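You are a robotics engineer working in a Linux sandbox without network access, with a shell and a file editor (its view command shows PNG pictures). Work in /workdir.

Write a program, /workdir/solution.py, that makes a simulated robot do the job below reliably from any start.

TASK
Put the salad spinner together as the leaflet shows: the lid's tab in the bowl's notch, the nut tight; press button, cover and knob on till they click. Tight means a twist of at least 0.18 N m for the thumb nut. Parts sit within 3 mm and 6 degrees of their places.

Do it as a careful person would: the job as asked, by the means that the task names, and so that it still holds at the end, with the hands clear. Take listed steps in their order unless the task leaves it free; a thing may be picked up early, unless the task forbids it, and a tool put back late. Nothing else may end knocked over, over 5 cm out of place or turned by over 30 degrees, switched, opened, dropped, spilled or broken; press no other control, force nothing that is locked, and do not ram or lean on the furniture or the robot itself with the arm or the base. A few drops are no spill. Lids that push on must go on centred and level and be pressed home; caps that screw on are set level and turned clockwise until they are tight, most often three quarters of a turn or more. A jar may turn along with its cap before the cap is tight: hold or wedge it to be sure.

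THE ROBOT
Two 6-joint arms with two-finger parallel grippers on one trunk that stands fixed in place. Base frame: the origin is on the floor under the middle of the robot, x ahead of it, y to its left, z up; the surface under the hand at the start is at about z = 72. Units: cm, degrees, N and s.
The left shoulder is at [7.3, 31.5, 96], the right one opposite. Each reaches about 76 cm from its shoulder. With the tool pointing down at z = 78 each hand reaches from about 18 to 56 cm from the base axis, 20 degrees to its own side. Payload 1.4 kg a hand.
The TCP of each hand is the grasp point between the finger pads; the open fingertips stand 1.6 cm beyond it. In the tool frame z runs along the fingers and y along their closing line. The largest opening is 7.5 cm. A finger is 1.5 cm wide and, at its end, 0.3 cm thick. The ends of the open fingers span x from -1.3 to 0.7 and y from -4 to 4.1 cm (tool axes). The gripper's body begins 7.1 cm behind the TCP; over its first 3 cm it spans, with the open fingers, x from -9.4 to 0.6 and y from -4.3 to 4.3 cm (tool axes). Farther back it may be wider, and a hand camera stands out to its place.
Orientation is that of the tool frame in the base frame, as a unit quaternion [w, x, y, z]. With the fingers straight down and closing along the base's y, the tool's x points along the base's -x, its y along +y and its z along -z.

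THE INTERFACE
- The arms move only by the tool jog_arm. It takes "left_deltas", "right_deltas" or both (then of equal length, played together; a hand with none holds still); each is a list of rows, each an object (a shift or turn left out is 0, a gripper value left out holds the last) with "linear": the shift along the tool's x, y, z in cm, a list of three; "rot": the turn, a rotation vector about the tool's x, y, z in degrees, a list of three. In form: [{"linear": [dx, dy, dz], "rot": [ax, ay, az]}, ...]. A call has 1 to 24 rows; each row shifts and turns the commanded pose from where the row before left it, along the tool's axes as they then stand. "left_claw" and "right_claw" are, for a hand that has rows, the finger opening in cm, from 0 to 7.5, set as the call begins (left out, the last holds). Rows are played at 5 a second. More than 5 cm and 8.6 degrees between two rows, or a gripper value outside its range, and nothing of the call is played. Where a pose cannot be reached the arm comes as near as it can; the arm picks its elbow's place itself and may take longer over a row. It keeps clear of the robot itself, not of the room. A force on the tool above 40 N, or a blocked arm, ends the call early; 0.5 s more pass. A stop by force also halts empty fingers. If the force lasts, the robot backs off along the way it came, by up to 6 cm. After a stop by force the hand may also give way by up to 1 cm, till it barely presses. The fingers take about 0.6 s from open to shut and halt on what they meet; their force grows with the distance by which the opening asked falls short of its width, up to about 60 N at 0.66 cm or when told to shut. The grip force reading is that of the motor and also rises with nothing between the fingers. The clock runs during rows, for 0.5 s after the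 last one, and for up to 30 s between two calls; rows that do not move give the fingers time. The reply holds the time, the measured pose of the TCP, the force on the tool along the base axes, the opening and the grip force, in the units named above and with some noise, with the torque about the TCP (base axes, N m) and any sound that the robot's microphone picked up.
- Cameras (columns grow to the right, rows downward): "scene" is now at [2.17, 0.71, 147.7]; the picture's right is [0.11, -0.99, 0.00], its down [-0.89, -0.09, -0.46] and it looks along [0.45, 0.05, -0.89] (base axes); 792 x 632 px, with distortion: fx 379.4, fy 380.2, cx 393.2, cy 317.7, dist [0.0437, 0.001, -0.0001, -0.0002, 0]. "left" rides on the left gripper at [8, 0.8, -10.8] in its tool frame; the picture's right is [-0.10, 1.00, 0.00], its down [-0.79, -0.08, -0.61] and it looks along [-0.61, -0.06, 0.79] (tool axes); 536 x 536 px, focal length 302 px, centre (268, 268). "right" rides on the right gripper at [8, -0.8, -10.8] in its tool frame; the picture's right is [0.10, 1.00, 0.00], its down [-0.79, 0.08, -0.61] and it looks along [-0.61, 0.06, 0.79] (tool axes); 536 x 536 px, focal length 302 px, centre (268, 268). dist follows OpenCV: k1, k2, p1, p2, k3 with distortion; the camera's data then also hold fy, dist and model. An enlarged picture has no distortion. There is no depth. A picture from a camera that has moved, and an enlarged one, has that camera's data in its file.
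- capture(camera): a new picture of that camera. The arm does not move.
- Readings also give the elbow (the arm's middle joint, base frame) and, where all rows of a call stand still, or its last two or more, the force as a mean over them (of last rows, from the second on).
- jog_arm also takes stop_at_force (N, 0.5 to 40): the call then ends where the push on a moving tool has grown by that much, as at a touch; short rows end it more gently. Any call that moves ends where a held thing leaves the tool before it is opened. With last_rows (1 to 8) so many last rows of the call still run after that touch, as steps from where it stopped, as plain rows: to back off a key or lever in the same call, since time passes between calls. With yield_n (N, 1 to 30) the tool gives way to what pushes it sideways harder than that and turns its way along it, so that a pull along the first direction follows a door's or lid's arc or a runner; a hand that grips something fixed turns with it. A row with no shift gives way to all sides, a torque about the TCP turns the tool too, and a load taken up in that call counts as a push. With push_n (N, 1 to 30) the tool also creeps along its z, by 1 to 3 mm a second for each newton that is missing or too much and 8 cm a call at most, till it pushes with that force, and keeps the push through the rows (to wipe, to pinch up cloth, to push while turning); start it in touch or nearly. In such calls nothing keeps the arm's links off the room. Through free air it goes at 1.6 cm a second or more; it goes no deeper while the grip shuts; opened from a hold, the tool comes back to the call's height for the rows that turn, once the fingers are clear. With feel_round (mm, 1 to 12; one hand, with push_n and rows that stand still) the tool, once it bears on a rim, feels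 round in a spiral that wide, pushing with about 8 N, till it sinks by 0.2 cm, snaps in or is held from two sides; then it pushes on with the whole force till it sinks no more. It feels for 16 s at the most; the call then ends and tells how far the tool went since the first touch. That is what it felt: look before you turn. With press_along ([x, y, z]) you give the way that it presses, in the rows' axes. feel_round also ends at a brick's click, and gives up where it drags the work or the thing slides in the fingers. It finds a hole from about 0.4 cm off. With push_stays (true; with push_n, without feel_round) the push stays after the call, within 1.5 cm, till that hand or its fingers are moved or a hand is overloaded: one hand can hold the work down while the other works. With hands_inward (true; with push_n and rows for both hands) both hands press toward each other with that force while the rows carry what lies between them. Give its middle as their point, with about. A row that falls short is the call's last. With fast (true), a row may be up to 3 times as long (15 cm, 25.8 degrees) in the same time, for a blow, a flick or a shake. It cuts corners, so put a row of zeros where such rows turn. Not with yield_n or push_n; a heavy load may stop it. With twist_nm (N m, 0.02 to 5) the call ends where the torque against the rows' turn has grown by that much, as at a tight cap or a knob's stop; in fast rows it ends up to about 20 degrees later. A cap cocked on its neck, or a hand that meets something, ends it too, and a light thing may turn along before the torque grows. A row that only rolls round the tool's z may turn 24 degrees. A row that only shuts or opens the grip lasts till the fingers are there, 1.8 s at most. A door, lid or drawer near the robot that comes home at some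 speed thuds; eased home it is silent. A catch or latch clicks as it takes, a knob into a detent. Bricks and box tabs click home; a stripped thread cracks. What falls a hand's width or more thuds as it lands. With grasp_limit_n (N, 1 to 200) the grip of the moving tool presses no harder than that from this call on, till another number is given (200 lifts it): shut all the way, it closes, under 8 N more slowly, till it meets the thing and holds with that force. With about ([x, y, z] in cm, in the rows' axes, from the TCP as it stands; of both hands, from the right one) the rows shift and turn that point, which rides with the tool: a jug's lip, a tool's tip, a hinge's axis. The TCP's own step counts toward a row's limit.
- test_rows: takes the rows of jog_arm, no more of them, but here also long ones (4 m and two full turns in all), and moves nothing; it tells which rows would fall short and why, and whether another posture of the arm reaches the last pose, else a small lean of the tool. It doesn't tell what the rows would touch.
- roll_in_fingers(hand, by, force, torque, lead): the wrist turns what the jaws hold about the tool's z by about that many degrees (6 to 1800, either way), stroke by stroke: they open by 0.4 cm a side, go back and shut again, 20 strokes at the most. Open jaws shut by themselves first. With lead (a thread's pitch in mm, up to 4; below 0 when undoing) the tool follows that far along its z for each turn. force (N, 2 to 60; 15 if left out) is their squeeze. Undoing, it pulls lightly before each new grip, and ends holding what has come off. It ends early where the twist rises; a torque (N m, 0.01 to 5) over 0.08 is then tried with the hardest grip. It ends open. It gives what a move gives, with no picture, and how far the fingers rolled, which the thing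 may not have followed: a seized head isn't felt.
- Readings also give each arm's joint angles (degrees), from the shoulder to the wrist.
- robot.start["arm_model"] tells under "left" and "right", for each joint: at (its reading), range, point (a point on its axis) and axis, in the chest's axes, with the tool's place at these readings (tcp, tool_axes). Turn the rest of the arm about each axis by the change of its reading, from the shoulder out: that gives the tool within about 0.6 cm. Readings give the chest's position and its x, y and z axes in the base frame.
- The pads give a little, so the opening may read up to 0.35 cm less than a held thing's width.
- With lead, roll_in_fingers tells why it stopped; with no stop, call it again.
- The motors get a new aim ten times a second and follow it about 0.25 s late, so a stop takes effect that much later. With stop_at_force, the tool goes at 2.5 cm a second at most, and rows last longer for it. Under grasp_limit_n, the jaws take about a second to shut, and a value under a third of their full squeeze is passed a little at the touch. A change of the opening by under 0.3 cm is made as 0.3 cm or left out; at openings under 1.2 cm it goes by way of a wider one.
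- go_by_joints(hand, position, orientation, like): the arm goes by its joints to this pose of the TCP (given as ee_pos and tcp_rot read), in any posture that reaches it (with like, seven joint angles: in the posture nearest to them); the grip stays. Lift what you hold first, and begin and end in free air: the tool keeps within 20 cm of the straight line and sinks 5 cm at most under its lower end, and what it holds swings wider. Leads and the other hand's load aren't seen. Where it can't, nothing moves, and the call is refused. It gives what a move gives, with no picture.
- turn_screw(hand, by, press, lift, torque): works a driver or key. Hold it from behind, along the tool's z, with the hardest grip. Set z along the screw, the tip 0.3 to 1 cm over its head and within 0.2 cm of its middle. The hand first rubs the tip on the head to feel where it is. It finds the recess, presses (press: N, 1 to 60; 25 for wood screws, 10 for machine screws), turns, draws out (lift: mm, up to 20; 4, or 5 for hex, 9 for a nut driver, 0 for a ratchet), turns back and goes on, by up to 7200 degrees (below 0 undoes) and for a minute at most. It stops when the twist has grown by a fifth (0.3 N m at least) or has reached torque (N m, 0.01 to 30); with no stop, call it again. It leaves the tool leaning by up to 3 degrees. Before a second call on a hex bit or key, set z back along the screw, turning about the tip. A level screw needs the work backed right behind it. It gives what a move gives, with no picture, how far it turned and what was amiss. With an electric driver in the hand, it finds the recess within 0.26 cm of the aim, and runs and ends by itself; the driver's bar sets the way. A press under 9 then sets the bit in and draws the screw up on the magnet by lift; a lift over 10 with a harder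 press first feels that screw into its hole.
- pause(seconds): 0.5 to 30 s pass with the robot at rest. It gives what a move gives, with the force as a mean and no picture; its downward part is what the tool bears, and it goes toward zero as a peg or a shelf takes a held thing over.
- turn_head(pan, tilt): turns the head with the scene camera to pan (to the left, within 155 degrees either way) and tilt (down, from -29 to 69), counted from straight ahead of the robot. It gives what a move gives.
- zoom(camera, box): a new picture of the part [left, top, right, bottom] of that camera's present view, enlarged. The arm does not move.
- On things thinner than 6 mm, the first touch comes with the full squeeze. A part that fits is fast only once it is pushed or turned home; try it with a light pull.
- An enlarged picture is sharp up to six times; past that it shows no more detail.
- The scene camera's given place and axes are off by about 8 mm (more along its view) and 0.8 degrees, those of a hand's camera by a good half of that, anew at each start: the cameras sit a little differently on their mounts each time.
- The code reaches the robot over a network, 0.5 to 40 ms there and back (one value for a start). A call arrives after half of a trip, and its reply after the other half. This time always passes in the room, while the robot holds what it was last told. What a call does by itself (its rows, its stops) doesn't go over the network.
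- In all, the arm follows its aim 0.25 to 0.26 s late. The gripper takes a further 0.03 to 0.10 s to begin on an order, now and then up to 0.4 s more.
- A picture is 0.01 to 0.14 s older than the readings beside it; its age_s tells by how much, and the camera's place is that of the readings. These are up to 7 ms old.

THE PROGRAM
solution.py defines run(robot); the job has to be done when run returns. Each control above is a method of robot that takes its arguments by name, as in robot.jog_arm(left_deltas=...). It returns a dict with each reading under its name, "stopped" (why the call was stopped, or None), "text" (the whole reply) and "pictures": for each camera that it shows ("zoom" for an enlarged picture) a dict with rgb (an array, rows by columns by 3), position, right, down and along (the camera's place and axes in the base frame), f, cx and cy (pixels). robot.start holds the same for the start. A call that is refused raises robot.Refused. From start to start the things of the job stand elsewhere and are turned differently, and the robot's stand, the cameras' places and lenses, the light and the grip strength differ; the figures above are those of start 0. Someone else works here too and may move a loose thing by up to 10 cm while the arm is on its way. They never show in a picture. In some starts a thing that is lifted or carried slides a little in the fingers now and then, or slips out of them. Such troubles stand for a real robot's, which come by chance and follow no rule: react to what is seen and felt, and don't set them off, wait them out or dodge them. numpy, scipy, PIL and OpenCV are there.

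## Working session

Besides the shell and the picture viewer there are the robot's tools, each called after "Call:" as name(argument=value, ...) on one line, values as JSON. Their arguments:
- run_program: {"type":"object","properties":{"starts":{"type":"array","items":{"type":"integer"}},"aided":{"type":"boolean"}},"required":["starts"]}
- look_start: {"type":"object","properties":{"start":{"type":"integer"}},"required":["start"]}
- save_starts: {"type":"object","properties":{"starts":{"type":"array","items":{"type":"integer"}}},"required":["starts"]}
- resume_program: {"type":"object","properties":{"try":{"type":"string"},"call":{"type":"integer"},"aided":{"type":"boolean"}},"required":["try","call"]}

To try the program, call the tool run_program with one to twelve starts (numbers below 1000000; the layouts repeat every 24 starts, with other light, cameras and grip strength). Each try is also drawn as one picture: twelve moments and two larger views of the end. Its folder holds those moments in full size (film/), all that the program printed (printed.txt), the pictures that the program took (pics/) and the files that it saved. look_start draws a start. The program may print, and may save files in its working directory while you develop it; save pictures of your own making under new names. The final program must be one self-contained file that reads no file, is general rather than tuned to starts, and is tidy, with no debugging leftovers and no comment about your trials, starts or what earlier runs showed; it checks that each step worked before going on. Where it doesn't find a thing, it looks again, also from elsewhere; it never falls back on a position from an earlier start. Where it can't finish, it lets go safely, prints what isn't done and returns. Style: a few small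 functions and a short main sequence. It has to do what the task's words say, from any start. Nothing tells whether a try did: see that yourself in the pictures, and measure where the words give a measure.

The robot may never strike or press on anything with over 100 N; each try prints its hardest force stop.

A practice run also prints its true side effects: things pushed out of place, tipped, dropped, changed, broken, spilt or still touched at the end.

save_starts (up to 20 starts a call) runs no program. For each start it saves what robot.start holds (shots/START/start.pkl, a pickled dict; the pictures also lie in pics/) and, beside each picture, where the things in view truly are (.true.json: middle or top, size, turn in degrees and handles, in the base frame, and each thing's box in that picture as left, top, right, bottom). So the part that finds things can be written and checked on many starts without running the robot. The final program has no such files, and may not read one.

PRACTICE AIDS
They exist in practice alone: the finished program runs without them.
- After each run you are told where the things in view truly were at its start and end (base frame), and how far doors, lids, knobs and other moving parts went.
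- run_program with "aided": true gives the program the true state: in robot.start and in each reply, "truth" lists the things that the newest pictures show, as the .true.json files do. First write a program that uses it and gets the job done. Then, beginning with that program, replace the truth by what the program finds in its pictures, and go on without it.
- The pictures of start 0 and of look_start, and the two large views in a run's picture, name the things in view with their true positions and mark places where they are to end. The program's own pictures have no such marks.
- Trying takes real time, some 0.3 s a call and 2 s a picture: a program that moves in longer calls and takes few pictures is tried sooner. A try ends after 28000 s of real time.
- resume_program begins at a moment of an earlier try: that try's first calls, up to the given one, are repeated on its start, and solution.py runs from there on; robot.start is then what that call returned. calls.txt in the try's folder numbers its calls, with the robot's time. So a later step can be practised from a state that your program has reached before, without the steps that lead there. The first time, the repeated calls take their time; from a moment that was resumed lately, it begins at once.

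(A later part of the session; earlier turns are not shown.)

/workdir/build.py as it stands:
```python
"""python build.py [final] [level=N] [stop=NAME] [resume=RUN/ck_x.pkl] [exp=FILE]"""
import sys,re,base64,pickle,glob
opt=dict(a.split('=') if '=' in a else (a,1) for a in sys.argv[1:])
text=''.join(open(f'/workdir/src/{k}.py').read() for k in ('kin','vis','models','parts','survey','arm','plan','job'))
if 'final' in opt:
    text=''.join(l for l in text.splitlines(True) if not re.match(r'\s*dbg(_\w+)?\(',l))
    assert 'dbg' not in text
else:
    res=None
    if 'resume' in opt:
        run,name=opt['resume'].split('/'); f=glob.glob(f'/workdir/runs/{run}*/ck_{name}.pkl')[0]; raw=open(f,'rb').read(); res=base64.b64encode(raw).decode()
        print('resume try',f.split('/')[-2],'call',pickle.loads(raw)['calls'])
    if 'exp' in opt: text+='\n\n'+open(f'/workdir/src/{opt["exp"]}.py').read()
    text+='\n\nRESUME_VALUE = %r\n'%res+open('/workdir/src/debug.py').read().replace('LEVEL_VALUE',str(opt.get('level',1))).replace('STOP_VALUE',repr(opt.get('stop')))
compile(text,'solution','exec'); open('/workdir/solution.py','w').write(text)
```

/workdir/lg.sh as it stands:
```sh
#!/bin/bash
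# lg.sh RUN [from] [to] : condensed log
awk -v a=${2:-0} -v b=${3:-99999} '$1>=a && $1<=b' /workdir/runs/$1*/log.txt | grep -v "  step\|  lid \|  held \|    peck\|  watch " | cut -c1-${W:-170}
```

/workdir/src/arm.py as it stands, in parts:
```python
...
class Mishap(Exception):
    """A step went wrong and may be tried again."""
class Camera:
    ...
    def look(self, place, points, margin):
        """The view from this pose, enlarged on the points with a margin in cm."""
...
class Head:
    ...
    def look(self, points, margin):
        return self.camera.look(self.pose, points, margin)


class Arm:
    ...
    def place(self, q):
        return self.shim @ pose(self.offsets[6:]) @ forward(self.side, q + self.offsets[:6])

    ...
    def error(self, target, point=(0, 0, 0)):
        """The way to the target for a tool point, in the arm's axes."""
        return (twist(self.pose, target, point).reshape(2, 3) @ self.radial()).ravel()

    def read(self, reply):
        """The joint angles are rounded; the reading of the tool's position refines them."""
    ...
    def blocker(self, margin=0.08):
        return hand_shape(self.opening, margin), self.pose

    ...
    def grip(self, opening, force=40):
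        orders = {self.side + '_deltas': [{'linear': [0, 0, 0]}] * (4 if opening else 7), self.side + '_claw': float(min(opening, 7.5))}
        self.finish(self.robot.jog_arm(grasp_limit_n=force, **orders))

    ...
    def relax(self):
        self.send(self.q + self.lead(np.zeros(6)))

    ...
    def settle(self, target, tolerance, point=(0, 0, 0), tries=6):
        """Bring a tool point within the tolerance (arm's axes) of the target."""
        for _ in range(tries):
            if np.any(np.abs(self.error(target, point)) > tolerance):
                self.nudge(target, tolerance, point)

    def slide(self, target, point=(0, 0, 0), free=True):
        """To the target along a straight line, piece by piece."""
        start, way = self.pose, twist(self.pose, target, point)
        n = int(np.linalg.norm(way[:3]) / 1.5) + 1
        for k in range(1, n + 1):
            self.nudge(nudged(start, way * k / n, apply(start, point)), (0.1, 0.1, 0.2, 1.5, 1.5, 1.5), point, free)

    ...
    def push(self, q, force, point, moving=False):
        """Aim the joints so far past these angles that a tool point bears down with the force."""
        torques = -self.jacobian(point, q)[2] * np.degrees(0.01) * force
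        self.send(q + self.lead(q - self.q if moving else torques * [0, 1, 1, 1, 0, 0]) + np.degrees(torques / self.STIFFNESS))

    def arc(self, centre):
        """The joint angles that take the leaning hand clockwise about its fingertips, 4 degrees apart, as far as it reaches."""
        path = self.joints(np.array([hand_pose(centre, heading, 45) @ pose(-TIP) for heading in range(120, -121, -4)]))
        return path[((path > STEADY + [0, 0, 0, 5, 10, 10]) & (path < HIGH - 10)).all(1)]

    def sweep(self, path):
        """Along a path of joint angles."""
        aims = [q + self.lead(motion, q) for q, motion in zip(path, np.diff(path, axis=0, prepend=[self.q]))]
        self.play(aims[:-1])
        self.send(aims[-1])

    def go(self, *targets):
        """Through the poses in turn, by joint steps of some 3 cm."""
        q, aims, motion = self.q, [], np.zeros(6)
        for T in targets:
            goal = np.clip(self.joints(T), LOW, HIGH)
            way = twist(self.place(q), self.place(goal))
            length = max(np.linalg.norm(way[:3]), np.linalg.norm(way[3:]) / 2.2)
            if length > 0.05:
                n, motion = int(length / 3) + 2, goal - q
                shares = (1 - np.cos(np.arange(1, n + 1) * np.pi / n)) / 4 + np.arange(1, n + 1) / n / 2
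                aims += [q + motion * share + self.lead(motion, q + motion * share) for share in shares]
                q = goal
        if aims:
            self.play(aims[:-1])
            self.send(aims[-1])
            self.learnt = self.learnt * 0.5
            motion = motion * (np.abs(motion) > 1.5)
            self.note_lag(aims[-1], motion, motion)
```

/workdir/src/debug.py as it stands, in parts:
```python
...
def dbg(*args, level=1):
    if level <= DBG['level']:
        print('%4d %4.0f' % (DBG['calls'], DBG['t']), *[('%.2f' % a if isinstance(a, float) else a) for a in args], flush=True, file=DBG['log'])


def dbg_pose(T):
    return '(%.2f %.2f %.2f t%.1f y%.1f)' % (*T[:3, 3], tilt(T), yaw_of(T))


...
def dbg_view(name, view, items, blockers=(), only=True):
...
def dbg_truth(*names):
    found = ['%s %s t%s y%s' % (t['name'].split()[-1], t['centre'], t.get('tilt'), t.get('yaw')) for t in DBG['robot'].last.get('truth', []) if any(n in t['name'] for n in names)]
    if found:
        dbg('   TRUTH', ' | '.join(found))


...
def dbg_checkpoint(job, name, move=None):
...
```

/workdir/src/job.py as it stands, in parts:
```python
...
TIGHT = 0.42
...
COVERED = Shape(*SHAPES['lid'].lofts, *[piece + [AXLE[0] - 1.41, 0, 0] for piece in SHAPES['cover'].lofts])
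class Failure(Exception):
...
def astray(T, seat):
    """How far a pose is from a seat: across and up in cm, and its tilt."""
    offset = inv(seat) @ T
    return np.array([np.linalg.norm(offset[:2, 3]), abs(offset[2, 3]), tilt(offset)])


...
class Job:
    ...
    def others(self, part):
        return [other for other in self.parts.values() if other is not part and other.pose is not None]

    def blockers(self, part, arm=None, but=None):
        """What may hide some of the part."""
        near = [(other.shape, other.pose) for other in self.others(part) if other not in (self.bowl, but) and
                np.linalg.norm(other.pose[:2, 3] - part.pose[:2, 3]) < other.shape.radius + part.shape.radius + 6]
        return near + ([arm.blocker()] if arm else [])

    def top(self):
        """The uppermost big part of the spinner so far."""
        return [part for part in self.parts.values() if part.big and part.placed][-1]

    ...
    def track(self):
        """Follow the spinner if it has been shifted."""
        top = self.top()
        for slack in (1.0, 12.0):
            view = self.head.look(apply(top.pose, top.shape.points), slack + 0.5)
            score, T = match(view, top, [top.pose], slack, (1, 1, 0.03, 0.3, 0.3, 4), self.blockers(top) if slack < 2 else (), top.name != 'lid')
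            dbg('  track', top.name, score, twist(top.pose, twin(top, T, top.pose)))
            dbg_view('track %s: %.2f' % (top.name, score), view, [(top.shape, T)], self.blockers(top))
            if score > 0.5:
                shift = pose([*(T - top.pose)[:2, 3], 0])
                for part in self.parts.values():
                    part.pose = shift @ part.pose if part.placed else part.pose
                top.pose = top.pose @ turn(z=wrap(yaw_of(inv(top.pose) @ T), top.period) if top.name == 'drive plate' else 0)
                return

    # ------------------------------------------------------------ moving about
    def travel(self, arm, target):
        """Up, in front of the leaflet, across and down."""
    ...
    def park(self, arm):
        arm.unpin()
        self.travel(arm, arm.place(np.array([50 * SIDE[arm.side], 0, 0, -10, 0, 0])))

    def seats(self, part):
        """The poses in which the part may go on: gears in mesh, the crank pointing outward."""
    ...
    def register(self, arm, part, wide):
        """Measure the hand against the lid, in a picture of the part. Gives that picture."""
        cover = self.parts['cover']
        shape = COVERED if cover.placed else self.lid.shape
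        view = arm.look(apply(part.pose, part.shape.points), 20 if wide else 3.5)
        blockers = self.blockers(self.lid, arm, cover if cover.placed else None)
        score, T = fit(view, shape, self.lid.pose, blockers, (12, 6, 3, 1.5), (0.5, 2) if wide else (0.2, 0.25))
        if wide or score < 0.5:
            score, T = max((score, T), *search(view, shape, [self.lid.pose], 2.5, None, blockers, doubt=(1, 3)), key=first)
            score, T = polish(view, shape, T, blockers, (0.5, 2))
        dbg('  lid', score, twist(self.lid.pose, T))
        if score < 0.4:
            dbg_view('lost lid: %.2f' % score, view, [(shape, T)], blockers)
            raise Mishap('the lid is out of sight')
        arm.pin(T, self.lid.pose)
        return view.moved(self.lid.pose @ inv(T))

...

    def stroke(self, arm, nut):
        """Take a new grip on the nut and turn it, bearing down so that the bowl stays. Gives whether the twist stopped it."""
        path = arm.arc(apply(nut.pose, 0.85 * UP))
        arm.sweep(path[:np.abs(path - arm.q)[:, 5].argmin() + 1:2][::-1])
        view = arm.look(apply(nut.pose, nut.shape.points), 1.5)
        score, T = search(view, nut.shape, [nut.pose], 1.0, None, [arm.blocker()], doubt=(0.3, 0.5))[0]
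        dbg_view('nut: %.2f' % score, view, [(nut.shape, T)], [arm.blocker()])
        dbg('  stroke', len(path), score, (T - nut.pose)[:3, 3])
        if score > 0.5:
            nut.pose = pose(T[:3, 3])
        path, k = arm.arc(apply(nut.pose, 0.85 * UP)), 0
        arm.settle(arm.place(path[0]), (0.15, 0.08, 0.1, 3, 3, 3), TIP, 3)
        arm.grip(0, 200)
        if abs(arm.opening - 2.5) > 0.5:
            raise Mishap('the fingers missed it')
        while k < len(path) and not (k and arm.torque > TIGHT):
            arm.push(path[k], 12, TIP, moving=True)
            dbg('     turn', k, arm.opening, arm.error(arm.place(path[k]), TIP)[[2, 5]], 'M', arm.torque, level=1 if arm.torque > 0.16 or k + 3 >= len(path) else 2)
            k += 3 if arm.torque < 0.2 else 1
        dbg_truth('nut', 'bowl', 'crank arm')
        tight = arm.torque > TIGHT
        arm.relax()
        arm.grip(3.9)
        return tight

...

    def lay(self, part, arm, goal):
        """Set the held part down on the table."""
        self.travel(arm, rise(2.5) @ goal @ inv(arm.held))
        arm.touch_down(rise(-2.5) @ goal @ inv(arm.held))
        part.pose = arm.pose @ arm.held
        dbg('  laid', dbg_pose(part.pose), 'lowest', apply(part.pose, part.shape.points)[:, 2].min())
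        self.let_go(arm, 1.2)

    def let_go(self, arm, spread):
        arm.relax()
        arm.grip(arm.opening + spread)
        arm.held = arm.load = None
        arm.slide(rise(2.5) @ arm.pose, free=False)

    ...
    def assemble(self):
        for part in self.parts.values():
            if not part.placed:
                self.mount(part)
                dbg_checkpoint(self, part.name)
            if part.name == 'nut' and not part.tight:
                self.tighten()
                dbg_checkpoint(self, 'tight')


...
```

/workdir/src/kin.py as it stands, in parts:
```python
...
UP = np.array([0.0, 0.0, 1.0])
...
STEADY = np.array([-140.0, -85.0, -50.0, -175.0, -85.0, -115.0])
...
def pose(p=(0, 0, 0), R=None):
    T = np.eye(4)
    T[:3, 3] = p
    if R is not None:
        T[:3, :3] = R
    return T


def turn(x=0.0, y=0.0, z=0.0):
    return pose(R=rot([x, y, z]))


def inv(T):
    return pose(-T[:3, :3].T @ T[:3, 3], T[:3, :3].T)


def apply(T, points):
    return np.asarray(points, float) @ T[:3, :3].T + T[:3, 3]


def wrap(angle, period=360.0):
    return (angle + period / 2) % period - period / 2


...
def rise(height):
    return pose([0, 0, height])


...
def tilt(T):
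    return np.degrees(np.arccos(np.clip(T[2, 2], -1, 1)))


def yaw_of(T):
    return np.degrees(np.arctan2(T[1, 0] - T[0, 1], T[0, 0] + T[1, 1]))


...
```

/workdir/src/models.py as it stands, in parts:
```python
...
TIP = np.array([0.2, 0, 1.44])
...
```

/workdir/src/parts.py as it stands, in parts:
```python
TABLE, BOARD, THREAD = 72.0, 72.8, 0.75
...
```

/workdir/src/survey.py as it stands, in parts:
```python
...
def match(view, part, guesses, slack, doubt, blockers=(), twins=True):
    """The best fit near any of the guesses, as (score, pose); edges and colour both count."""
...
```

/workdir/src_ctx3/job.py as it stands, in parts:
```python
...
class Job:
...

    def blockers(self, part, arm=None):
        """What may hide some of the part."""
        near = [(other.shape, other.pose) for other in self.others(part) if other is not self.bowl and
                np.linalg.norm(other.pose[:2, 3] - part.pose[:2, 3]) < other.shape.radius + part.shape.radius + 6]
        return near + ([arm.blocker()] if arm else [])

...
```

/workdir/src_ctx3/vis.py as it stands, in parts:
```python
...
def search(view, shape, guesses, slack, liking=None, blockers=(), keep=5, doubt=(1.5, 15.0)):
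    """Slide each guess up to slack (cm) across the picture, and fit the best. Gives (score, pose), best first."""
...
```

```bash
cd /workdir && W=150 ./lg.sh 041
```

```text
 626  702     tip [-0.03  0.05  3.32] h 28 3.89 [0.4, -0.1, 2.0] [55.0, -0.5, 88.1] [55.0, 2.9] -89.00 0
 627  703     tip [-0.03  0.08  2.78] h 28 3.89 [0.8, 0.4, 1.1] [55.0, -0.5, 88.1] [55.0, 2.9] -89.00 0
 628  703   crank 0.75 (54.22 -0.69 86.27 t13.6 y-87.4) [ 0.2   0.52 13.57]
 629  703   nut 0.79 (-0.09 0.13 -0.02 t0.1 y-0.0)
 630  705     tip [-0.1   0.05  2.12] h 29 3.89 [-0.4, -1.6, 0.5] [55.0, -0.5, 88.1] [55.0, 2.9] -89.00 0
 631  706     tip [-0.26 -0.02  0.4 ] h 29 3.89 [-1.9, 0.0, 0.2] [55.0, -0.5, 88.1] [55.0, 2.9] -89.00 0
 632  708     tip [ 0.55  0.01 -0.03] h 77 3.89 [-6.7, -1.5, -1.2] [55.0, -0.6, 88.1] [55.0, 2.9] -89.00 0
 633  709     tip [ 0.42  0.01 -0.27] h 87 3.89 [-6.7, -0.7, -1.5] [55.1, -0.6, 88.1] [55.0, 2.9] -89.00 0
 634  709   stroke 29 0.76 [ 0.02 -0.03  0.08]
 635  710     tip [-0.23 -0.06 -0.21] h 89 3.89 [3.4, 1.1, -1.6] [55.1, -0.6, 88.1] [55.0, 2.9] -89.00 0
 636  711     tip [0.05 0.05 0.26] h 88 3.89 [-0.5, -0.3, 0.1] [55.1, -0.6, 88.1] [55.0, 2.9] -89.00 0
 637  712     tip [0.06 0.08 0.15] h 88 3.89 [1.1, 0.2, 1.9] [55.1, -0.6, 88.1] [55.0, 2.9] -89.00 0
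 638  714     tip [-0.02  0.05  0.05] h 88 2.41 [-2.6, -0.5, 2.8] [55.1, -0.6, 88.1] [55.0, 2.9] -89.00 0
 639  714     tip [ 0.01 -0.12 -0.37] h 88 2.40 [0.5, -0.8, 16.6] [55.1, -0.6, 88.1] [55.0, 2.9] -89.00 0
 640  715     tip [-0.37 -0.05 -0.23] h 77 2.40 [5.1, 1.5, 8.3] [54.9, -0.6, 88.1] [55.0, 2.9] -89.00 0
 641  716     tip [-0.37 -0.04 -0.26] h 65 2.39 [4.0, 1.4, 9.6] [54.9, -0.6, 88.1] [55.0, 2.9] -89.00 0
 642  717     tip [-0.38 -0.06 -0.28] h 54 2.40 [3.2, 2.1, 9.4] [54.9, -0.6, 88.1] [55.0, 2.9] -89.00 0
 643  718     tip [-0.4  -0.04 -0.25] h 42 2.40 [3.6, 1.7, 9.9] [54.9, -0.6, 88.1] [55.0, 2.9] -89.00 0
 644  719     tip [-0.31 -0.02 -0.18] h 30 2.39 [0.6, -0.8, 8.7] [54.9, -0.6, 88.1] [55.0, 2.9] -89.00 0
 645  720     tip [-0.4  -0.02 -0.35] h 18 2.39 [-3.7, -3.0, 12.3] [54.9, -0.6, 88.1] [55.0, 2.9] -89.00 0
 646  720     tip [-0.36 -0.02 -0.33] h 5 2.39 [-3.0, -3.5, 12.4] [54.9, -0.6, 88.1] [55.0, 2.9] -89.00 0
 647  721     tip [-0.24  0.1  -0.3 ] h -7 2.39 [-2.2, -3.6, 13.2] [55.0, -0.6, 88.1] [55.0, 2.9] -89.00 0
 648  722     tip [-0.14  0.09 -0.26] h -19 2.39 [-2.6, -3.2, 12.5] [55.1, -0.5, 88.0] [55.0, 2.9] -89.00 0
 648  722      turn 27 2.39 [ 0.26 -1.83] M 0.08
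 648  722    TRUTH arm [55.2, -3.4, 86.7] t13 y-87.0 | nut [55.1, -0.5, 88.0] t0 y55.0 | bowl [55.0, 2.9, 76.9] t0 y-89.0
 649  723     tip [ 0.12 -0.06  0.21] h -20 2.39 [1.6, 3.0, 3.4] [55.1, -0.5, 88.0] [55.0, 2.9] -89.00 0
 650  725     tip [ 0.12 -0.04  0.2 ] h -20 3.89 [-0.6, 0.6, 0.5] [55.1, -0.5, 88.1] [55.0, 2.9] -89.00 0
 651  729     tip [ 0.35 -0.06 -0.21] h 79 3.89 [-5.5, -1.3, -0.7] [55.1, -0.6, 88.1] [55.0, 2.9] -89.00 0
 652  730     tip [ 0.47  0.11 -0.26] h 86 3.89 [-7.6, -0.9, -0.8] [55.1, -0.6, 88.1] [55.0, 2.9] -89.00 0
 653  730   stroke 29 0.75 [-0.02 -0.04 -0.09]
 654  731     tip [-0.02  0.05  0.18] h 88 3.89 [4.3, 1.4, -0.7] [55.1, -0.6, 88.1] [55.0, 2.9] -89.00 0
 655  732     tip [0.08 0.06 0.84] h 87 3.89 [-1.9, -0.8, -1.0] [55.1, -0.6, 88.1] [55.0, 2.9] -89.00 0
 656  732     tip [-0.01 -0.01 -0.26] h 88 3.89 [-8.2, -1.8, -0.8] [55.1, -0.6, 88.1] [55.0, 2.9] -89.00 0
 657  735     tip [-0.15 -0.09 -1.05] h 89 2.68 [-1.1, -1.0, 0.4] [55.0, -0.6, 88.1] [55.0, 2.9] -89.00 0
 658  735     tip [-0.17 -0.36 -1.46] h 89 2.68 [8.1, 2.9, 7.0] [54.9, -0.6, 88.0] [55.0, 2.9] -89.00 0
 659  736     tip [-0.44 -0.67 -1.57] h 77 2.68 [5.7, 2.1, 7.2] [54.9, -1.1, 88.1] [55.2, 2.4] -93.00 0
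 660  737     tip [-0.49 -0.95 -1.59] h 65 2.68 [6.2, 1.3, 7.6] [54.9, -1.5, 88.1] [55.4, 2.0] -96.00 0
 661  738     tip [-0.55 -1.   -1.62] h 53 2.68 [5.7, 0.8, 6.7] [54.9, -1.5, 88.1] [55.4, 1.9] -97.00 0
 662  739     tip [-0.59 -0.99 -1.62] h 40 2.68 [4.7, 2.5, 6.9] [54.8, -1.6, 88.0] [55.4, 1.9] -98.00 0
 663  740     tip [-0.56 -0.9  -1.51] h 28 2.68 [2.4, 0.2, 5.1] [54.8, -1.6, 88.1] [55.4, 1.9] -98.00 0
 664  740     tip [-0.58 -0.91 -1.69] h 16 2.68 [-1.4, -3.5, 9.6] [54.8, -1.6, 88.0] [55.4, 1.9] -98.00 0
 665  741     tip [-0.59 -0.91 -1.67] h 3 2.68 [-1.5, -3.4, 9.5] [54.8, -1.6, 88.0] [55.4, 1.9] -98.00 0
 666  742     tip [-0.52 -0.85 -1.6 ] h -9 2.68 [-1.5, -4.4, 9.7] [54.8, -1.6, 88.0] [55.4, 1.9] -98.00 0
 667  743     tip [-0.49 -0.81 -1.58] h -22 2.68 [-2.8, -4.7, 10.3] [54.8, -1.6, 88.0] [55.4, 1.9] -98.00 0
 667  743      turn 27 2.68 [ 1.58 -1.06] M 0.13
 667  743    TRUTH arm [52.3, -0.7, 86.8] t6 y161.0 | nut [54.8, -1.6, 88.0] t0 y29.0 | bowl [55.4, 1.9, 76.9] t0 y-98.0
 668  744     tip [-0.28 -1.   -1.17] h -22 2.68 [-0.3, 0.0, 1.9] [54.8, -1.6, 88.0] [55.4, 1.9] -98.00 0
 669  745     tip [-0.29 -0.97 -1.14] h -22 3.88 [0.5, 0.7, 0.1] [54.8, -1.6, 88.0] [55.4, 1.9] -98.00 0
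```

```bash
cd /workdir && cat > mv.py <<'EOF'
import pickle,sys,glob,numpy as np
np.set_printoptions(precision=2,suppress=True,linewidth=200)
M=pickle.load(open(glob.glob(f'/workdir/runs/{sys.argv[1]}*')[0]+'/moves.pkl','rb')); a,b=int(sys.argv[2]),int(sys.argv[3]); prev=None
for m in M:
    if a<=m['call']<=b and prev is not None: print(m['call'],'went',m['q']-prev['q'],'lag',m['aim']-m['q'],'q',m['q'][1:4].round(0),m['grip_width'])
    prev=m
EOF
python mv.py 041 630 639; python mv.py 041 649 658; python - <<'EOF'
import pickle,glob
s=pickle.load(open(glob.glob('/workdir/runs/040*/ck_nut.pkl')[0],'rb')); print(s['arms'][1]['learnt'].round(2))
EOF
```

```text
630 went [-0.01  1.16  0.01 -0.68 -0.    0.  ] lag [-0.    1.56 -0.09 -0.89  0.06 -0.01] q [ 37. -11. -71.] 3.89
631 went [ 0.02  1.79  0.05 -0.14  0.01 -0.1 ] lag [-0.04  1.35 -0.13  0.12  0.05 -0.95] q [ 39. -11. -71.] 3.89
632 went [ -8.69  12.51 -22.21  22.18  37.5   47.1 ] lag [-0.31  2.12 -2.47  3.76  1.91  2.85] q [ 51. -33. -49.] 3.89
633 went [ -0.71   7.94 -15.36  14.71   4.19  11.1 ] lag [-0.32  1.29 -0.8   1.93  1.53  1.74] q [ 59. -48. -34.] 3.89
635 went [ 0.05 -0.21 -0.19  1.92  0.49  1.1 ] lag [-0.07 -2.88  0.11  0.3   0.93  0.45] q [ 59. -49. -32.] 3.89
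636 went [ 0.02 -0.49  0.1  -0.7  -0.1  -0.1 ] lag [-0.03  0.02 -0.18 -1.17  0.16 -1.04] q [ 59. -48. -33.] 3.89
637 went [ 0.02  0.15 -0.02 -0.1   0.01 -0.  ] lag [-0.03  1.93 -0.06 -0.13  0.04 -0.17] q [ 59. -49. -33.] 3.89
638 went [-0.02  0.04  0.11  0.09  0.09  0.  ] lag [-0.01  1.89 -0.17 -0.22 -0.04 -0.17] q [ 59. -48. -33.] 2.41
639 went [-0.26  0.29  0.4  -0.3   0.31  0.1 ] lag [-0.14  6.3   3.42  3.84 -4.73  0.1 ] q [ 59. -48. -33.] 2.4
649 went [-0.04  0.01 -0.71  0.44 -1.03 -0.99] lag [ 0.02 -0.43  0.63 -0.67  1.08  0.82] q [ 54. -40. -41.] 2.39
650 went [-0.01  0.   -0.01 -0.01  0.1  -0.  ] lag [ 0.03 -0.44  0.63 -0.66  0.98  0.82] q [ 54. -40. -41.] 3.89
651 went [-16.31  -2.41   5.98  -6.52  73.21  95.1 ] lag [-0.2   1.7  -1.76  2.18  1.35  1.93] q [ 52. -34. -48.] 3.89
652 went [ -0.56   7.1  -13.85  12.51   3.7    9.9 ] lag [-0.35  1.76 -1.71  2.61  1.47  2.02] q [ 59. -48. -35.] 3.89
654 went [ 0.06 -0.17 -0.73  2.2   0.3   1.2 ] lag [-0.07 -2.91  0.66  0.01  0.93  0.52] q [ 59. -49. -33.] 3.89
655 went [ 0.04 -0.74  0.03  0.2  -0.1   1.3 ] lag [-0.06  0.26 -0.1   0.68  0.16  1.16] q [ 58. -48. -33.] 3.89
656 went [-0.02  1.16  0.   -0.08  0.    0.1 ] lag [ 0.01  1.57 -0.08 -0.23  0.06 -0.14] q [ 59. -48. -33.] 3.89
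657 went [-0.01  0.99 -0.34  0.36 -0.01  0.01] lag [ 0.02  0.58  0.26 -0.58  0.07 -0.15] q [ 60. -49. -32.] 2.68
658 went [-0.08 -0.28  1.21 -0.7  -0.6  -0.4 ] lag [-0.34  0.57  3.56  3.23 -3.6  -1.7 ] q [ 60. -48. -33.] 2.68
[[ 0.   -0.01  0.16 -0.14  0.01 -0.06]
 [-0.06 -0.16  0.   -0.07  0.2   0.01]]
```

```bash
cd /workdir
python - <<'EOF'
s=open('src/arm.py').read()
a=s.index("    def sweep(self, path):"); b=s.index("    def go(self, *targets):")
s=s[:a]+s[b:]
s=s.replace("(path > STEADY + [0, 0, 0, 5, 10, 10])","(path > STEADY + 10)")
open('src/arm.py','w').write(s)

s=open('src/job.py').read()
a=s.index("    def stroke(self, arm, nut):"); b=s.index("    def lay(self, part, arm, goal):")
s=s[:a]+'''    def grasp_nut(self, arm, nut):
        """Turn the open hand back round the nut and shut it. Gives the way for a stroke, which is empty if the grip is poor."""
        path = arm.arc(apply(nut.pose, 0.85 * UP))
        arm.go(*map(arm.place, path[:np.abs(path - arm.q)[:, 5].argmin() + 1:6][::-1]))
        view = arm.look(apply(nut.pose, nut.shape.points), 1.5)
        score, T = search(view, nut.shape, [nut.pose], 1.0, None, [arm.blocker()], doubt=(0.3, 0.5))[0]
        dbg_view('nut: %.2f' % score, view, [(nut.shape, T)], [arm.blocker()])
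        if score < 0.5:
            raise Mishap('it is out of sight')
        dbg('  stroke', len(path), score, (T - nut.pose)[:3, 3], arm.error(arm.place(path[0]), TIP)[:3])
        nut.pose = pose(T[:3, 3])
        path = arm.arc(apply(nut.pose, 0.85 * UP))
        arm.settle(arm.place(path[0]), (0.15, 0.1, 0.12, 3, 3, 3), TIP, 4)
        arm.relax()
        dbg('     at', arm.error(arm.place(path[0]), TIP)[:3])
        if np.abs(arm.error(arm.place(path[0]), TIP)[:3]).max() < 0.3:
            arm.grip(0, 200)
        return path if 2.2 < arm.opening < 2.62 else []

    def stroke(self, arm, nut):
        """Turn the nut as far as the arm can, bearing down so that the bowl stays. Gives whether the twist stopped it."""
        path, k, tight = self.grasp_nut(arm, nut), 0, False
        while k < len(path) and not tight:
            arm.push(path[k], 12, TIP, moving=True)
            dbg('     turn', k, arm.opening, arm.error(arm.place(path[k]), TIP)[[2, 5]], 'M', arm.torque, level=1 if arm.torque > 0.16 or k + 3 >= len(path) else 2)
            k, tight = k + (3 if arm.torque < 0.2 and k + 3 < len(path) else 1), k > 0 and arm.torque > TIGHT
        dbg_truth('nut', 'bowl', 'crank arm')
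        arm.relax()
        arm.grip(4.2)
        return tight

    def nut_height(self, arm, nut, crank):
        """How far the nut is over the crank's seat. The crank may have turned along."""
        path = arm.arc(apply(nut.pose, 3.5 * UP))
        self.travel(arm, arm.place(path[len(path) // 2]))
        seat, hub = self.seats(nut)[0] @ rise(-THREAD), self.parts['large gear'].pose @ pose(crank.seat)
        nut.pose = seat @ rise(np.clip((inv(seat) @ nut.pose)[2, 3], 0, THREAD))
        view = self.register(arm, nut, True)
        score, T = match(view, crank, [hub @ turn(z=a) for a in range(0, 360, 10)], 0.5, (0.2, 5), [(nut.shape, nut.pose), arm.blocker()])
        dbg('  crank', score, dbg_pose(T), astray(T, hub))
        dbg_view('crank: %.2f' % score, view, [(crank.shape, T)], [(nut.shape, nut.pose), arm.blocker()])
        crank.pose = T if tilt(T) > 4 else hub @ turn(z=yaw_of(inv(hub) @ T))
        view = self.register(arm, nut, False)
        score, T = search(view, nut.shape, [nut.pose], 1.0, None, [arm.blocker()], doubt=(0.3, 0.5))[0]
        dbg('  nut', score, dbg_pose(inv(seat) @ T))
        dbg_view('nut: %.2f' % score, view, [(nut.shape, T)], [arm.blocker()])
        if score < 0.5:
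            raise Mishap('it is out of sight')
        nut.pose = T
        return (inv(seat) @ T)[2, 3]

    def tighten(self):
        nut, crank = self.parts['nut'], self.parts['crank']
        arm = max(self.arms, key=lambda arm: len(arm.arc(nut.pose[:3, 3])))
        for _ in range(8):
            try:
                self.track()
                arm.grip(4.2)
                self.nut_height(arm, nut, crank)
                arm.slide(rise(-2.65) @ arm.pose, TIP)
                stopped = any(self.stroke(arm, nut) for _ in range(36))
                arm.slide(rise(2.5) @ arm.pose, TIP)
                nut.tight = self.nut_height(arm, nut, crank) < 0.15 and stopped
            except Mishap as mishap:
                print('nut: %s; trying again' % mishap)
                self.let_go(arm, max(4.2 - arm.opening, 0))
            self.park(arm)
            if nut.tight:
                return
        raise Failure('the nut would not tighten')

'''+s[b:]

s=s.replace('''    def blockers(self, part, arm=None, but=None):
        """What may hide some of the part."""
        near = [(other.shape, other.pose) for other in self.others(part) if other not in (self.bowl, but) and
''','''    def blockers(self, part, arm=None):
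        """What may hide some of the part. Once on, the cover counts as a piece of the lid."""
        skipped = (self.bowl, self.parts['cover']) if self.lid.shape is COVERED else (self.bowl,)
        near = [(other.shape, other.pose) for other in self.others(part) if other not in skipped and
''')
s=s.replace('''        cover = self.parts['cover']
        shape = COVERED if cover.placed else self.lid.shape
        view = arm.look(apply(part.pose, part.shape.points), 20 if wide else 3.5)
        blockers = self.blockers(self.lid, arm, cover if cover.placed else None)
''','''        view = arm.look(apply(part.pose, part.shape.points), 20 if wide else 3.5)
        shape, blockers = self.lid.shape, self.blockers(self.lid, arm)
''')
s=s.replace('''        top = self.top()
        for slack in (1.0, 12.0):
            view = self.head.look(apply(top.pose, top.shape.points), slack + 0.5)
            score, T = match(view, top, [top.pose], slack,''','''        top = self.top()
        guesses = [top.pose @ turn(z=a) for a in (range(-30, 31, 5) if top.shape is COVERED else [0])]
        for slack in (1.0, 12.0):
            view = self.head.look(apply(top.pose, top.shape.points), slack + 0.5)
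            score, T = match(view, top, guesses, slack,''')
s=s.replace('''                shift = pose([*(T - top.pose)[:2, 3], 0])
                for part in self.parts.values():
                    part.pose = shift @ part.pose if part.placed else part.pose
                top.pose = top.pose @ turn(z=wrap(yaw_of(inv(top.pose) @ T), top.period) if top.name == 'drive plate' else 0)
                return
''','''                spin = wrap(yaw_of(inv(top.pose) @ T), top.period or 1) * (top.shape is COVERED or top.name == 'drive plate')
                shift = pose([*T[:2, 3], 0]) @ turn(z=spin * (top is self.lid)) @ pose([*-top.pose[:2, 3], 0])
                for part in self.parts.values():
                    part.pose = shift @ part.pose if part.placed else part.pose
                top.pose = top.pose @ turn(z=spin * (top is not self.lid))
                return
''')
s=s.replace('''                dbg_checkpoint(self, part.name)
            if part.name == 'nut\'''','''                dbg_checkpoint(self, part.name)
            if part.name == 'cover':
                self.lid.shape = COVERED
            if part.name == 'nut\'''')
open('src/job.py','w').write(s)
EOF
python build.py resume=040/nut
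```

```text
resume try 040_start1 call 624
```

Call:
resume_program(try="040_start1", call=624, aided=true)

```text
start 1: the program ran to its end; ended at 1280 s after 520 calls; force stops 0; side effects: none; picture: runs/042_start1/film.png
truly, at the start (base frame, cm): spinner basket middle [55.0, -19.8, 76.5], turned -90.0 degrees; drive plate middle [61.4, -40.7, 75.2], turned 12.0 degrees; spinner lid middle [56.0, 27.3, 76.0], turned -91.0 degrees; bearing bush middle [40.0, 21.3, 73.5], turned 5.0 degrees; small gear middle [39.4, 28.9, 73.6], turned 3.0 degrees; large gear middle [37.4, 36.5, 74.6], turned 102.0 degrees; crank arm middle [38.7, -26.1, 74.1], turned 97.0 degrees; brake button middle [40.1, 47.1, 74.0], turned 83.0 degrees; gear cover middle [35.4, -2.0, 73.6], turned -58.0 degrees; thumb nut middle [36.6, -39.2, 73.5], turned 119.0 degrees; left drying board middle [51.8, 32.4, 72.4], turned -91.0 degrees; spinner bowl middle [55.0, 3.0, 76.9], turned -90.0 degrees; right drying board middle [50.6, -29.8, 72.4], turned -90.0 degrees
truly, at the end (base frame, cm): spinner basket middle [55.4, 1.0, 76.6], turned -69.0 degrees; spinner lid middle [55.2, 1.0, 84.4], turned -107.0 degrees; crank arm middle [53.7, -4.9, 87.0], turned -104.0 degrees; brake button middle [57.1, 6.7, 83.5], turned 3.0 degrees; gear cover middle [54.8, -1.0, 83.8], turned -107.0 degrees; thumb nut middle [54.4, -2.4, 87.3], turned 123.0 degrees; crank knob middle [53.0, -7.7, 88.3], turned -76.0 degrees
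nut: the lid is out of sight; trying again
real time 631 s, cpu 21 s, calls 1144
```

```bash
cd /workdir && W=150 ./lg.sh 042 | sed 's/TRUTH//' | awk 'NR<14 || NR%9==0 || $1>1000' | head -120
```

```text
 625    0   track lid 0.82 [-0.02  0.01 -0.    0.03 -0.    0.34]
 629  704   crank 0.61 (54.28 -0.70 86.20 t10.6 y-90.4) [ 0.16  0.45 10.63]
 630  704   nut 0.78 (-0.07 0.12 0.73 t0.2 y0.0)
 635  711   stroke 27 0.79 [-0.06  0.02  0.07] [-0.06  0.13  0.24]
 639  714      at [-0.17 -0.04 -0.05]
 649  723      turn 24 2.43 [ 0.36 -1.36] M 0.05
 650  724      turn 25 2.43 [ 0.37 -0.56] M 0.06
 651  725      turn 26 2.43 [ 0.33 -0.51] M 0.04
 651  725     arm [54.9, -3.7, 86.8] t13 y-90.0 | nut [54.9, -0.8, 88.0] t0 y58.0 | bowl [55.0, 2.7, 76.9] t0 y-91.0
 656  733   stroke 27 0.79 [-0.05 -0.3  -0.06] [-0.14  0.05  0.11]
 659  735      at [ 0.1  -0.03  0.09]
 669  745      turn 24 2.41 [ 0.5  -1.66] M 0.08
 670  746      turn 25 2.41 [ 0.49 -0.65] M 0.07
 688  766      turn 24 2.46 [ 0.11 -1.53] M 0.10
 710  789     arm [54.8, -4.0, 86.8] t12 y-93.0 | nut [54.9, -1.1, 87.9] t0 y108.0 | bowl [55.1, 2.4, 76.9] t0 y-93.0
 744  828      turn 24 2.43 [ 0.31 -1.35] M 0.04
 767  851     arm [54.3, -4.4, 86.7] t11 y-98.0 | nut [54.7, -1.6, 87.8] t0 y156.0 | bowl [55.3, 1.8, 76.9] t0 y-98.0
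 810  901   stroke 28 0.75 [ 0.1   0.03 -0.01] [-0.1   0.02 -0.01]
 840  933     arm [54.2, -4.5, 86.8] t8 y-102.0 | nut [54.7, -1.7, 87.7] t0 y89.0 | bowl [55.4, 1.7, 76.9] t0 y-99.0
 881  981   stroke 28 0.75 [-0.02  0.02 -0.01] [-0.05  0.01 -0.05]
 918 1022      at [ 0.18 -0.02 -0.02]
 963 1071      turn 27 2.42 [ 0.39 -1.88] M 0.07
 997 1110     arm [54.4, -4.6, 87.0] t0 y-101.0 | nut [54.8, -2.0, 87.4] t0 y-161.0 | bowl [55.5, 1.4, 76.9] t0 y-102.0
1002 1118   stroke 28 0.74 [ 0.03 -0.   -0.02] [-0.14 -0.02 -0.03]
1003 1119      at [ 0.05 -0.12 -0.13]
1011 1127      turn 18 2.41 [ 0.37 -3.16] M 0.57
1011 1127     arm [54.3, -4.7, 87.0] t0 y-99.0 | nut [54.7, -2.1, 87.3] t0 y129.0 | bowl [55.5, 1.3, 76.9] t0 y-102.0
1025 1142   track lid 0.71 [  0.41  -1.63   0.18  -0.04   0.2  -13.82]
1029 1150   crank 0.76 (53.99 -2.17 85.75 t0.4 y-99.6) [0.05 0.   0.41]
1030 1150   nut 0.82 (-0.12 0.13 -0.05 t0.2 y-0.0)
1035 1157   stroke 28 0.74 [-0.12  0.03  0.  ] [-0.11  0.07  0.19]
1037 1158      at [ 0.15  0.01 -0.  ]
1040 1162      turn 3 2.48 [ 0.4  -2.42] M 0.37
1041 1163      turn 4 2.45 [ 0.42 -1.74] M 0.40
1042 1164      turn 5 2.44 [ 0.44 -1.98] M 0.39
1043 1165      turn 6 2.42 [ 0.48 -1.76] M 0.35
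1044 1166      turn 7 2.40 [ 0.51 -1.92] M 0.31
1045 1166      turn 8 2.39 [ 0.55 -2.24] M 0.38
1046 1167      turn 9 2.39 [ 0.53 -2.68] M 0.52
1046 1167     arm [53.7, -5.0, 87.0] t0 y-105.0 | nut [54.3, -2.4, 87.3] t0 y123.0 | bowl [55.4, 1.0, 76.9] t0 y-106.0
1053 1173   crank 0.78 (53.98 -2.18 85.76 t0.5 y-100.8) [0.05 0.01 0.51]
1054 1173   nut 0.84 (-0.20 0.17 -0.09 t0.1 y0.0)
1056 1180 == checkpoint tight real 558
1057 1180   track lid 0.80 [-0.02 -0.38 -0.    0.01  0.   -3.81]
1058 1180   refind knob 0.87 (64.72 40.59 73.77 t85.4 y-165.1)
1059 1180   plan knob left to (31.50 25.50 72.80 t0.0 y165.0) cost 1.68 q [ 11.17  58.    -7.09 -95.97  -2.77   1.26] [-12.19  68.07 -17.19 -10.48   2
1063 1189   sight knob 0.86 (64.76 40.47 73.66 t84.8 y-166.2) [-0.2  -0.27  0.18 -0.15  0.62 -0.4 ]
1067 1193   sight knob 0.91 (64.77 40.36 73.65 t85.0 y-166.8) [ 0.01 -0.12 -0.01  0.01 -0.18 -0.25]
1070 1195   sight knob 0.90 (64.76 40.39 73.63 t85.1 y-165.2) [-0.01  0.03 -0.02  0.03 -0.08  0.14]
1072 1197   at grip [ 0.06  0.   -0.1   0.8  -0.42 -0.13]
1074 1200   gripped 2.18 want 2.40 [ 0.08 -0.03 -0.11  0.79 -0.48 -0.17]
1077 1202 == checkpoint held knob real 573
1085 1213   laid (31.40 25.48 72.56 t0.8 y165.2) lowest 72.55
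1092 1222   track lid 0.81 [ 0.    0.   -0.    0.01  0.01  0.  ]
1093 1222   refind knob 0.89 (31.52 25.30 72.25 t0.1 y167.4)
1093 1222   plan knob right home cost 0.06 q [ 64.6   63.69 -22.55 -81.4    0.14  -4.63] [ 23.69  30.25   2.91 -73.18   5.77   2.24] grip [0.2  0.75 2
1098 1234   sight knob 0.80 (31.70 25.57 72.41 t0.6 y167.8) [ 0.23  0.32  0.01 -0.1   0.56  0.  ]
1102 1238   sight knob 0.81 (31.68 25.59 72.47 t0.8 y167.3) [-0.01  0.02  0.06  0.41  0.02 -0.  ]
1106 1241   sight knob 0.81 (31.52 25.64 72.44 t0.3 y168.9) [-0.16  0.05 -0.03 -0.1  -0.54 -0.  ]
1110 1244   at grip [ 0.07  0.03  0.01 -0.16 -0.99  0.21]
1112 1248   gripped 2.29 want 2.40 [ 0.02 -0.05 -0.05 -0.16 -0.88  0.13]
1115 1249 == checkpoint held knob real 601
1118 1255   mate 0.74 [ 0.   -0.04  0.   -0.18  0.34 -0.13]
1123 1259   mate 0.82 [-0.03 -0.04  0.03 -0.04  0.12 -0.29]
1123 1259   align [-0.05  0.02  0.    0.47 -0.25  0.02]
1129 1263   mate 0.85 [-0.    0.    0.   -0.   -0.01  0.07]
1129 1263   PECK knob 1.70 to [ 0.15  0.02  0.92  0.58 -1.26 -0.07]
1131 1264   mate 0.88 [ 0.   -0.   -0.01  0.01  0.24  0.17]
1131 1264   down [ 0.1   0.02  0.23  0.39 -1.01 -0.3 ]
1131 1264 == checkpoint down knob real 617
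1132 1266   press 3 [1.5, 0.6, 5.4] [0.0, -0.02, -0.03] dq [-0.01  0.2   0.07  0.07 -0.01  0.1 ]
1133 1266   press 6 [0.9, 0.2, 8.5] [-0.02, -0.01, -0.04] dq [ 0.01  0.28  0.07  0.18 -0.1   0.1 ]
1134 1267   press 9 [1.5, 0.4, 13.2] [0.01, -0.04, -0.01] dq [-0.02  0.31  0.19  0.19 -0.11  0.1 ]
1135 1268   press 12 [-0.1, 0.5, 14.1] [0.0, -0.08, 0.03] dq [ 0.11  0.4   0.24  0.45 -0.2   0.1 ]
1136 1268    REPLY go_by_joints ['heard: snap']
1136 1268   press 15 [0.5, -0.1, 17.8] [-0.07, -0.14, 0.01] dq [ 0.06  0.57  0.25  0.57 -0.31  0.2 ]
1142 1273   INSPECT knob 0.91 (52.41 -7.82 86.69 t0.2 y135.6) [0.09 0.03 0.67] yaw 0.35
1142 1273     knob [53.0, -7.7, 88.3] t0 y-76.0
1144 1280 == checkpoint knob real 631
```

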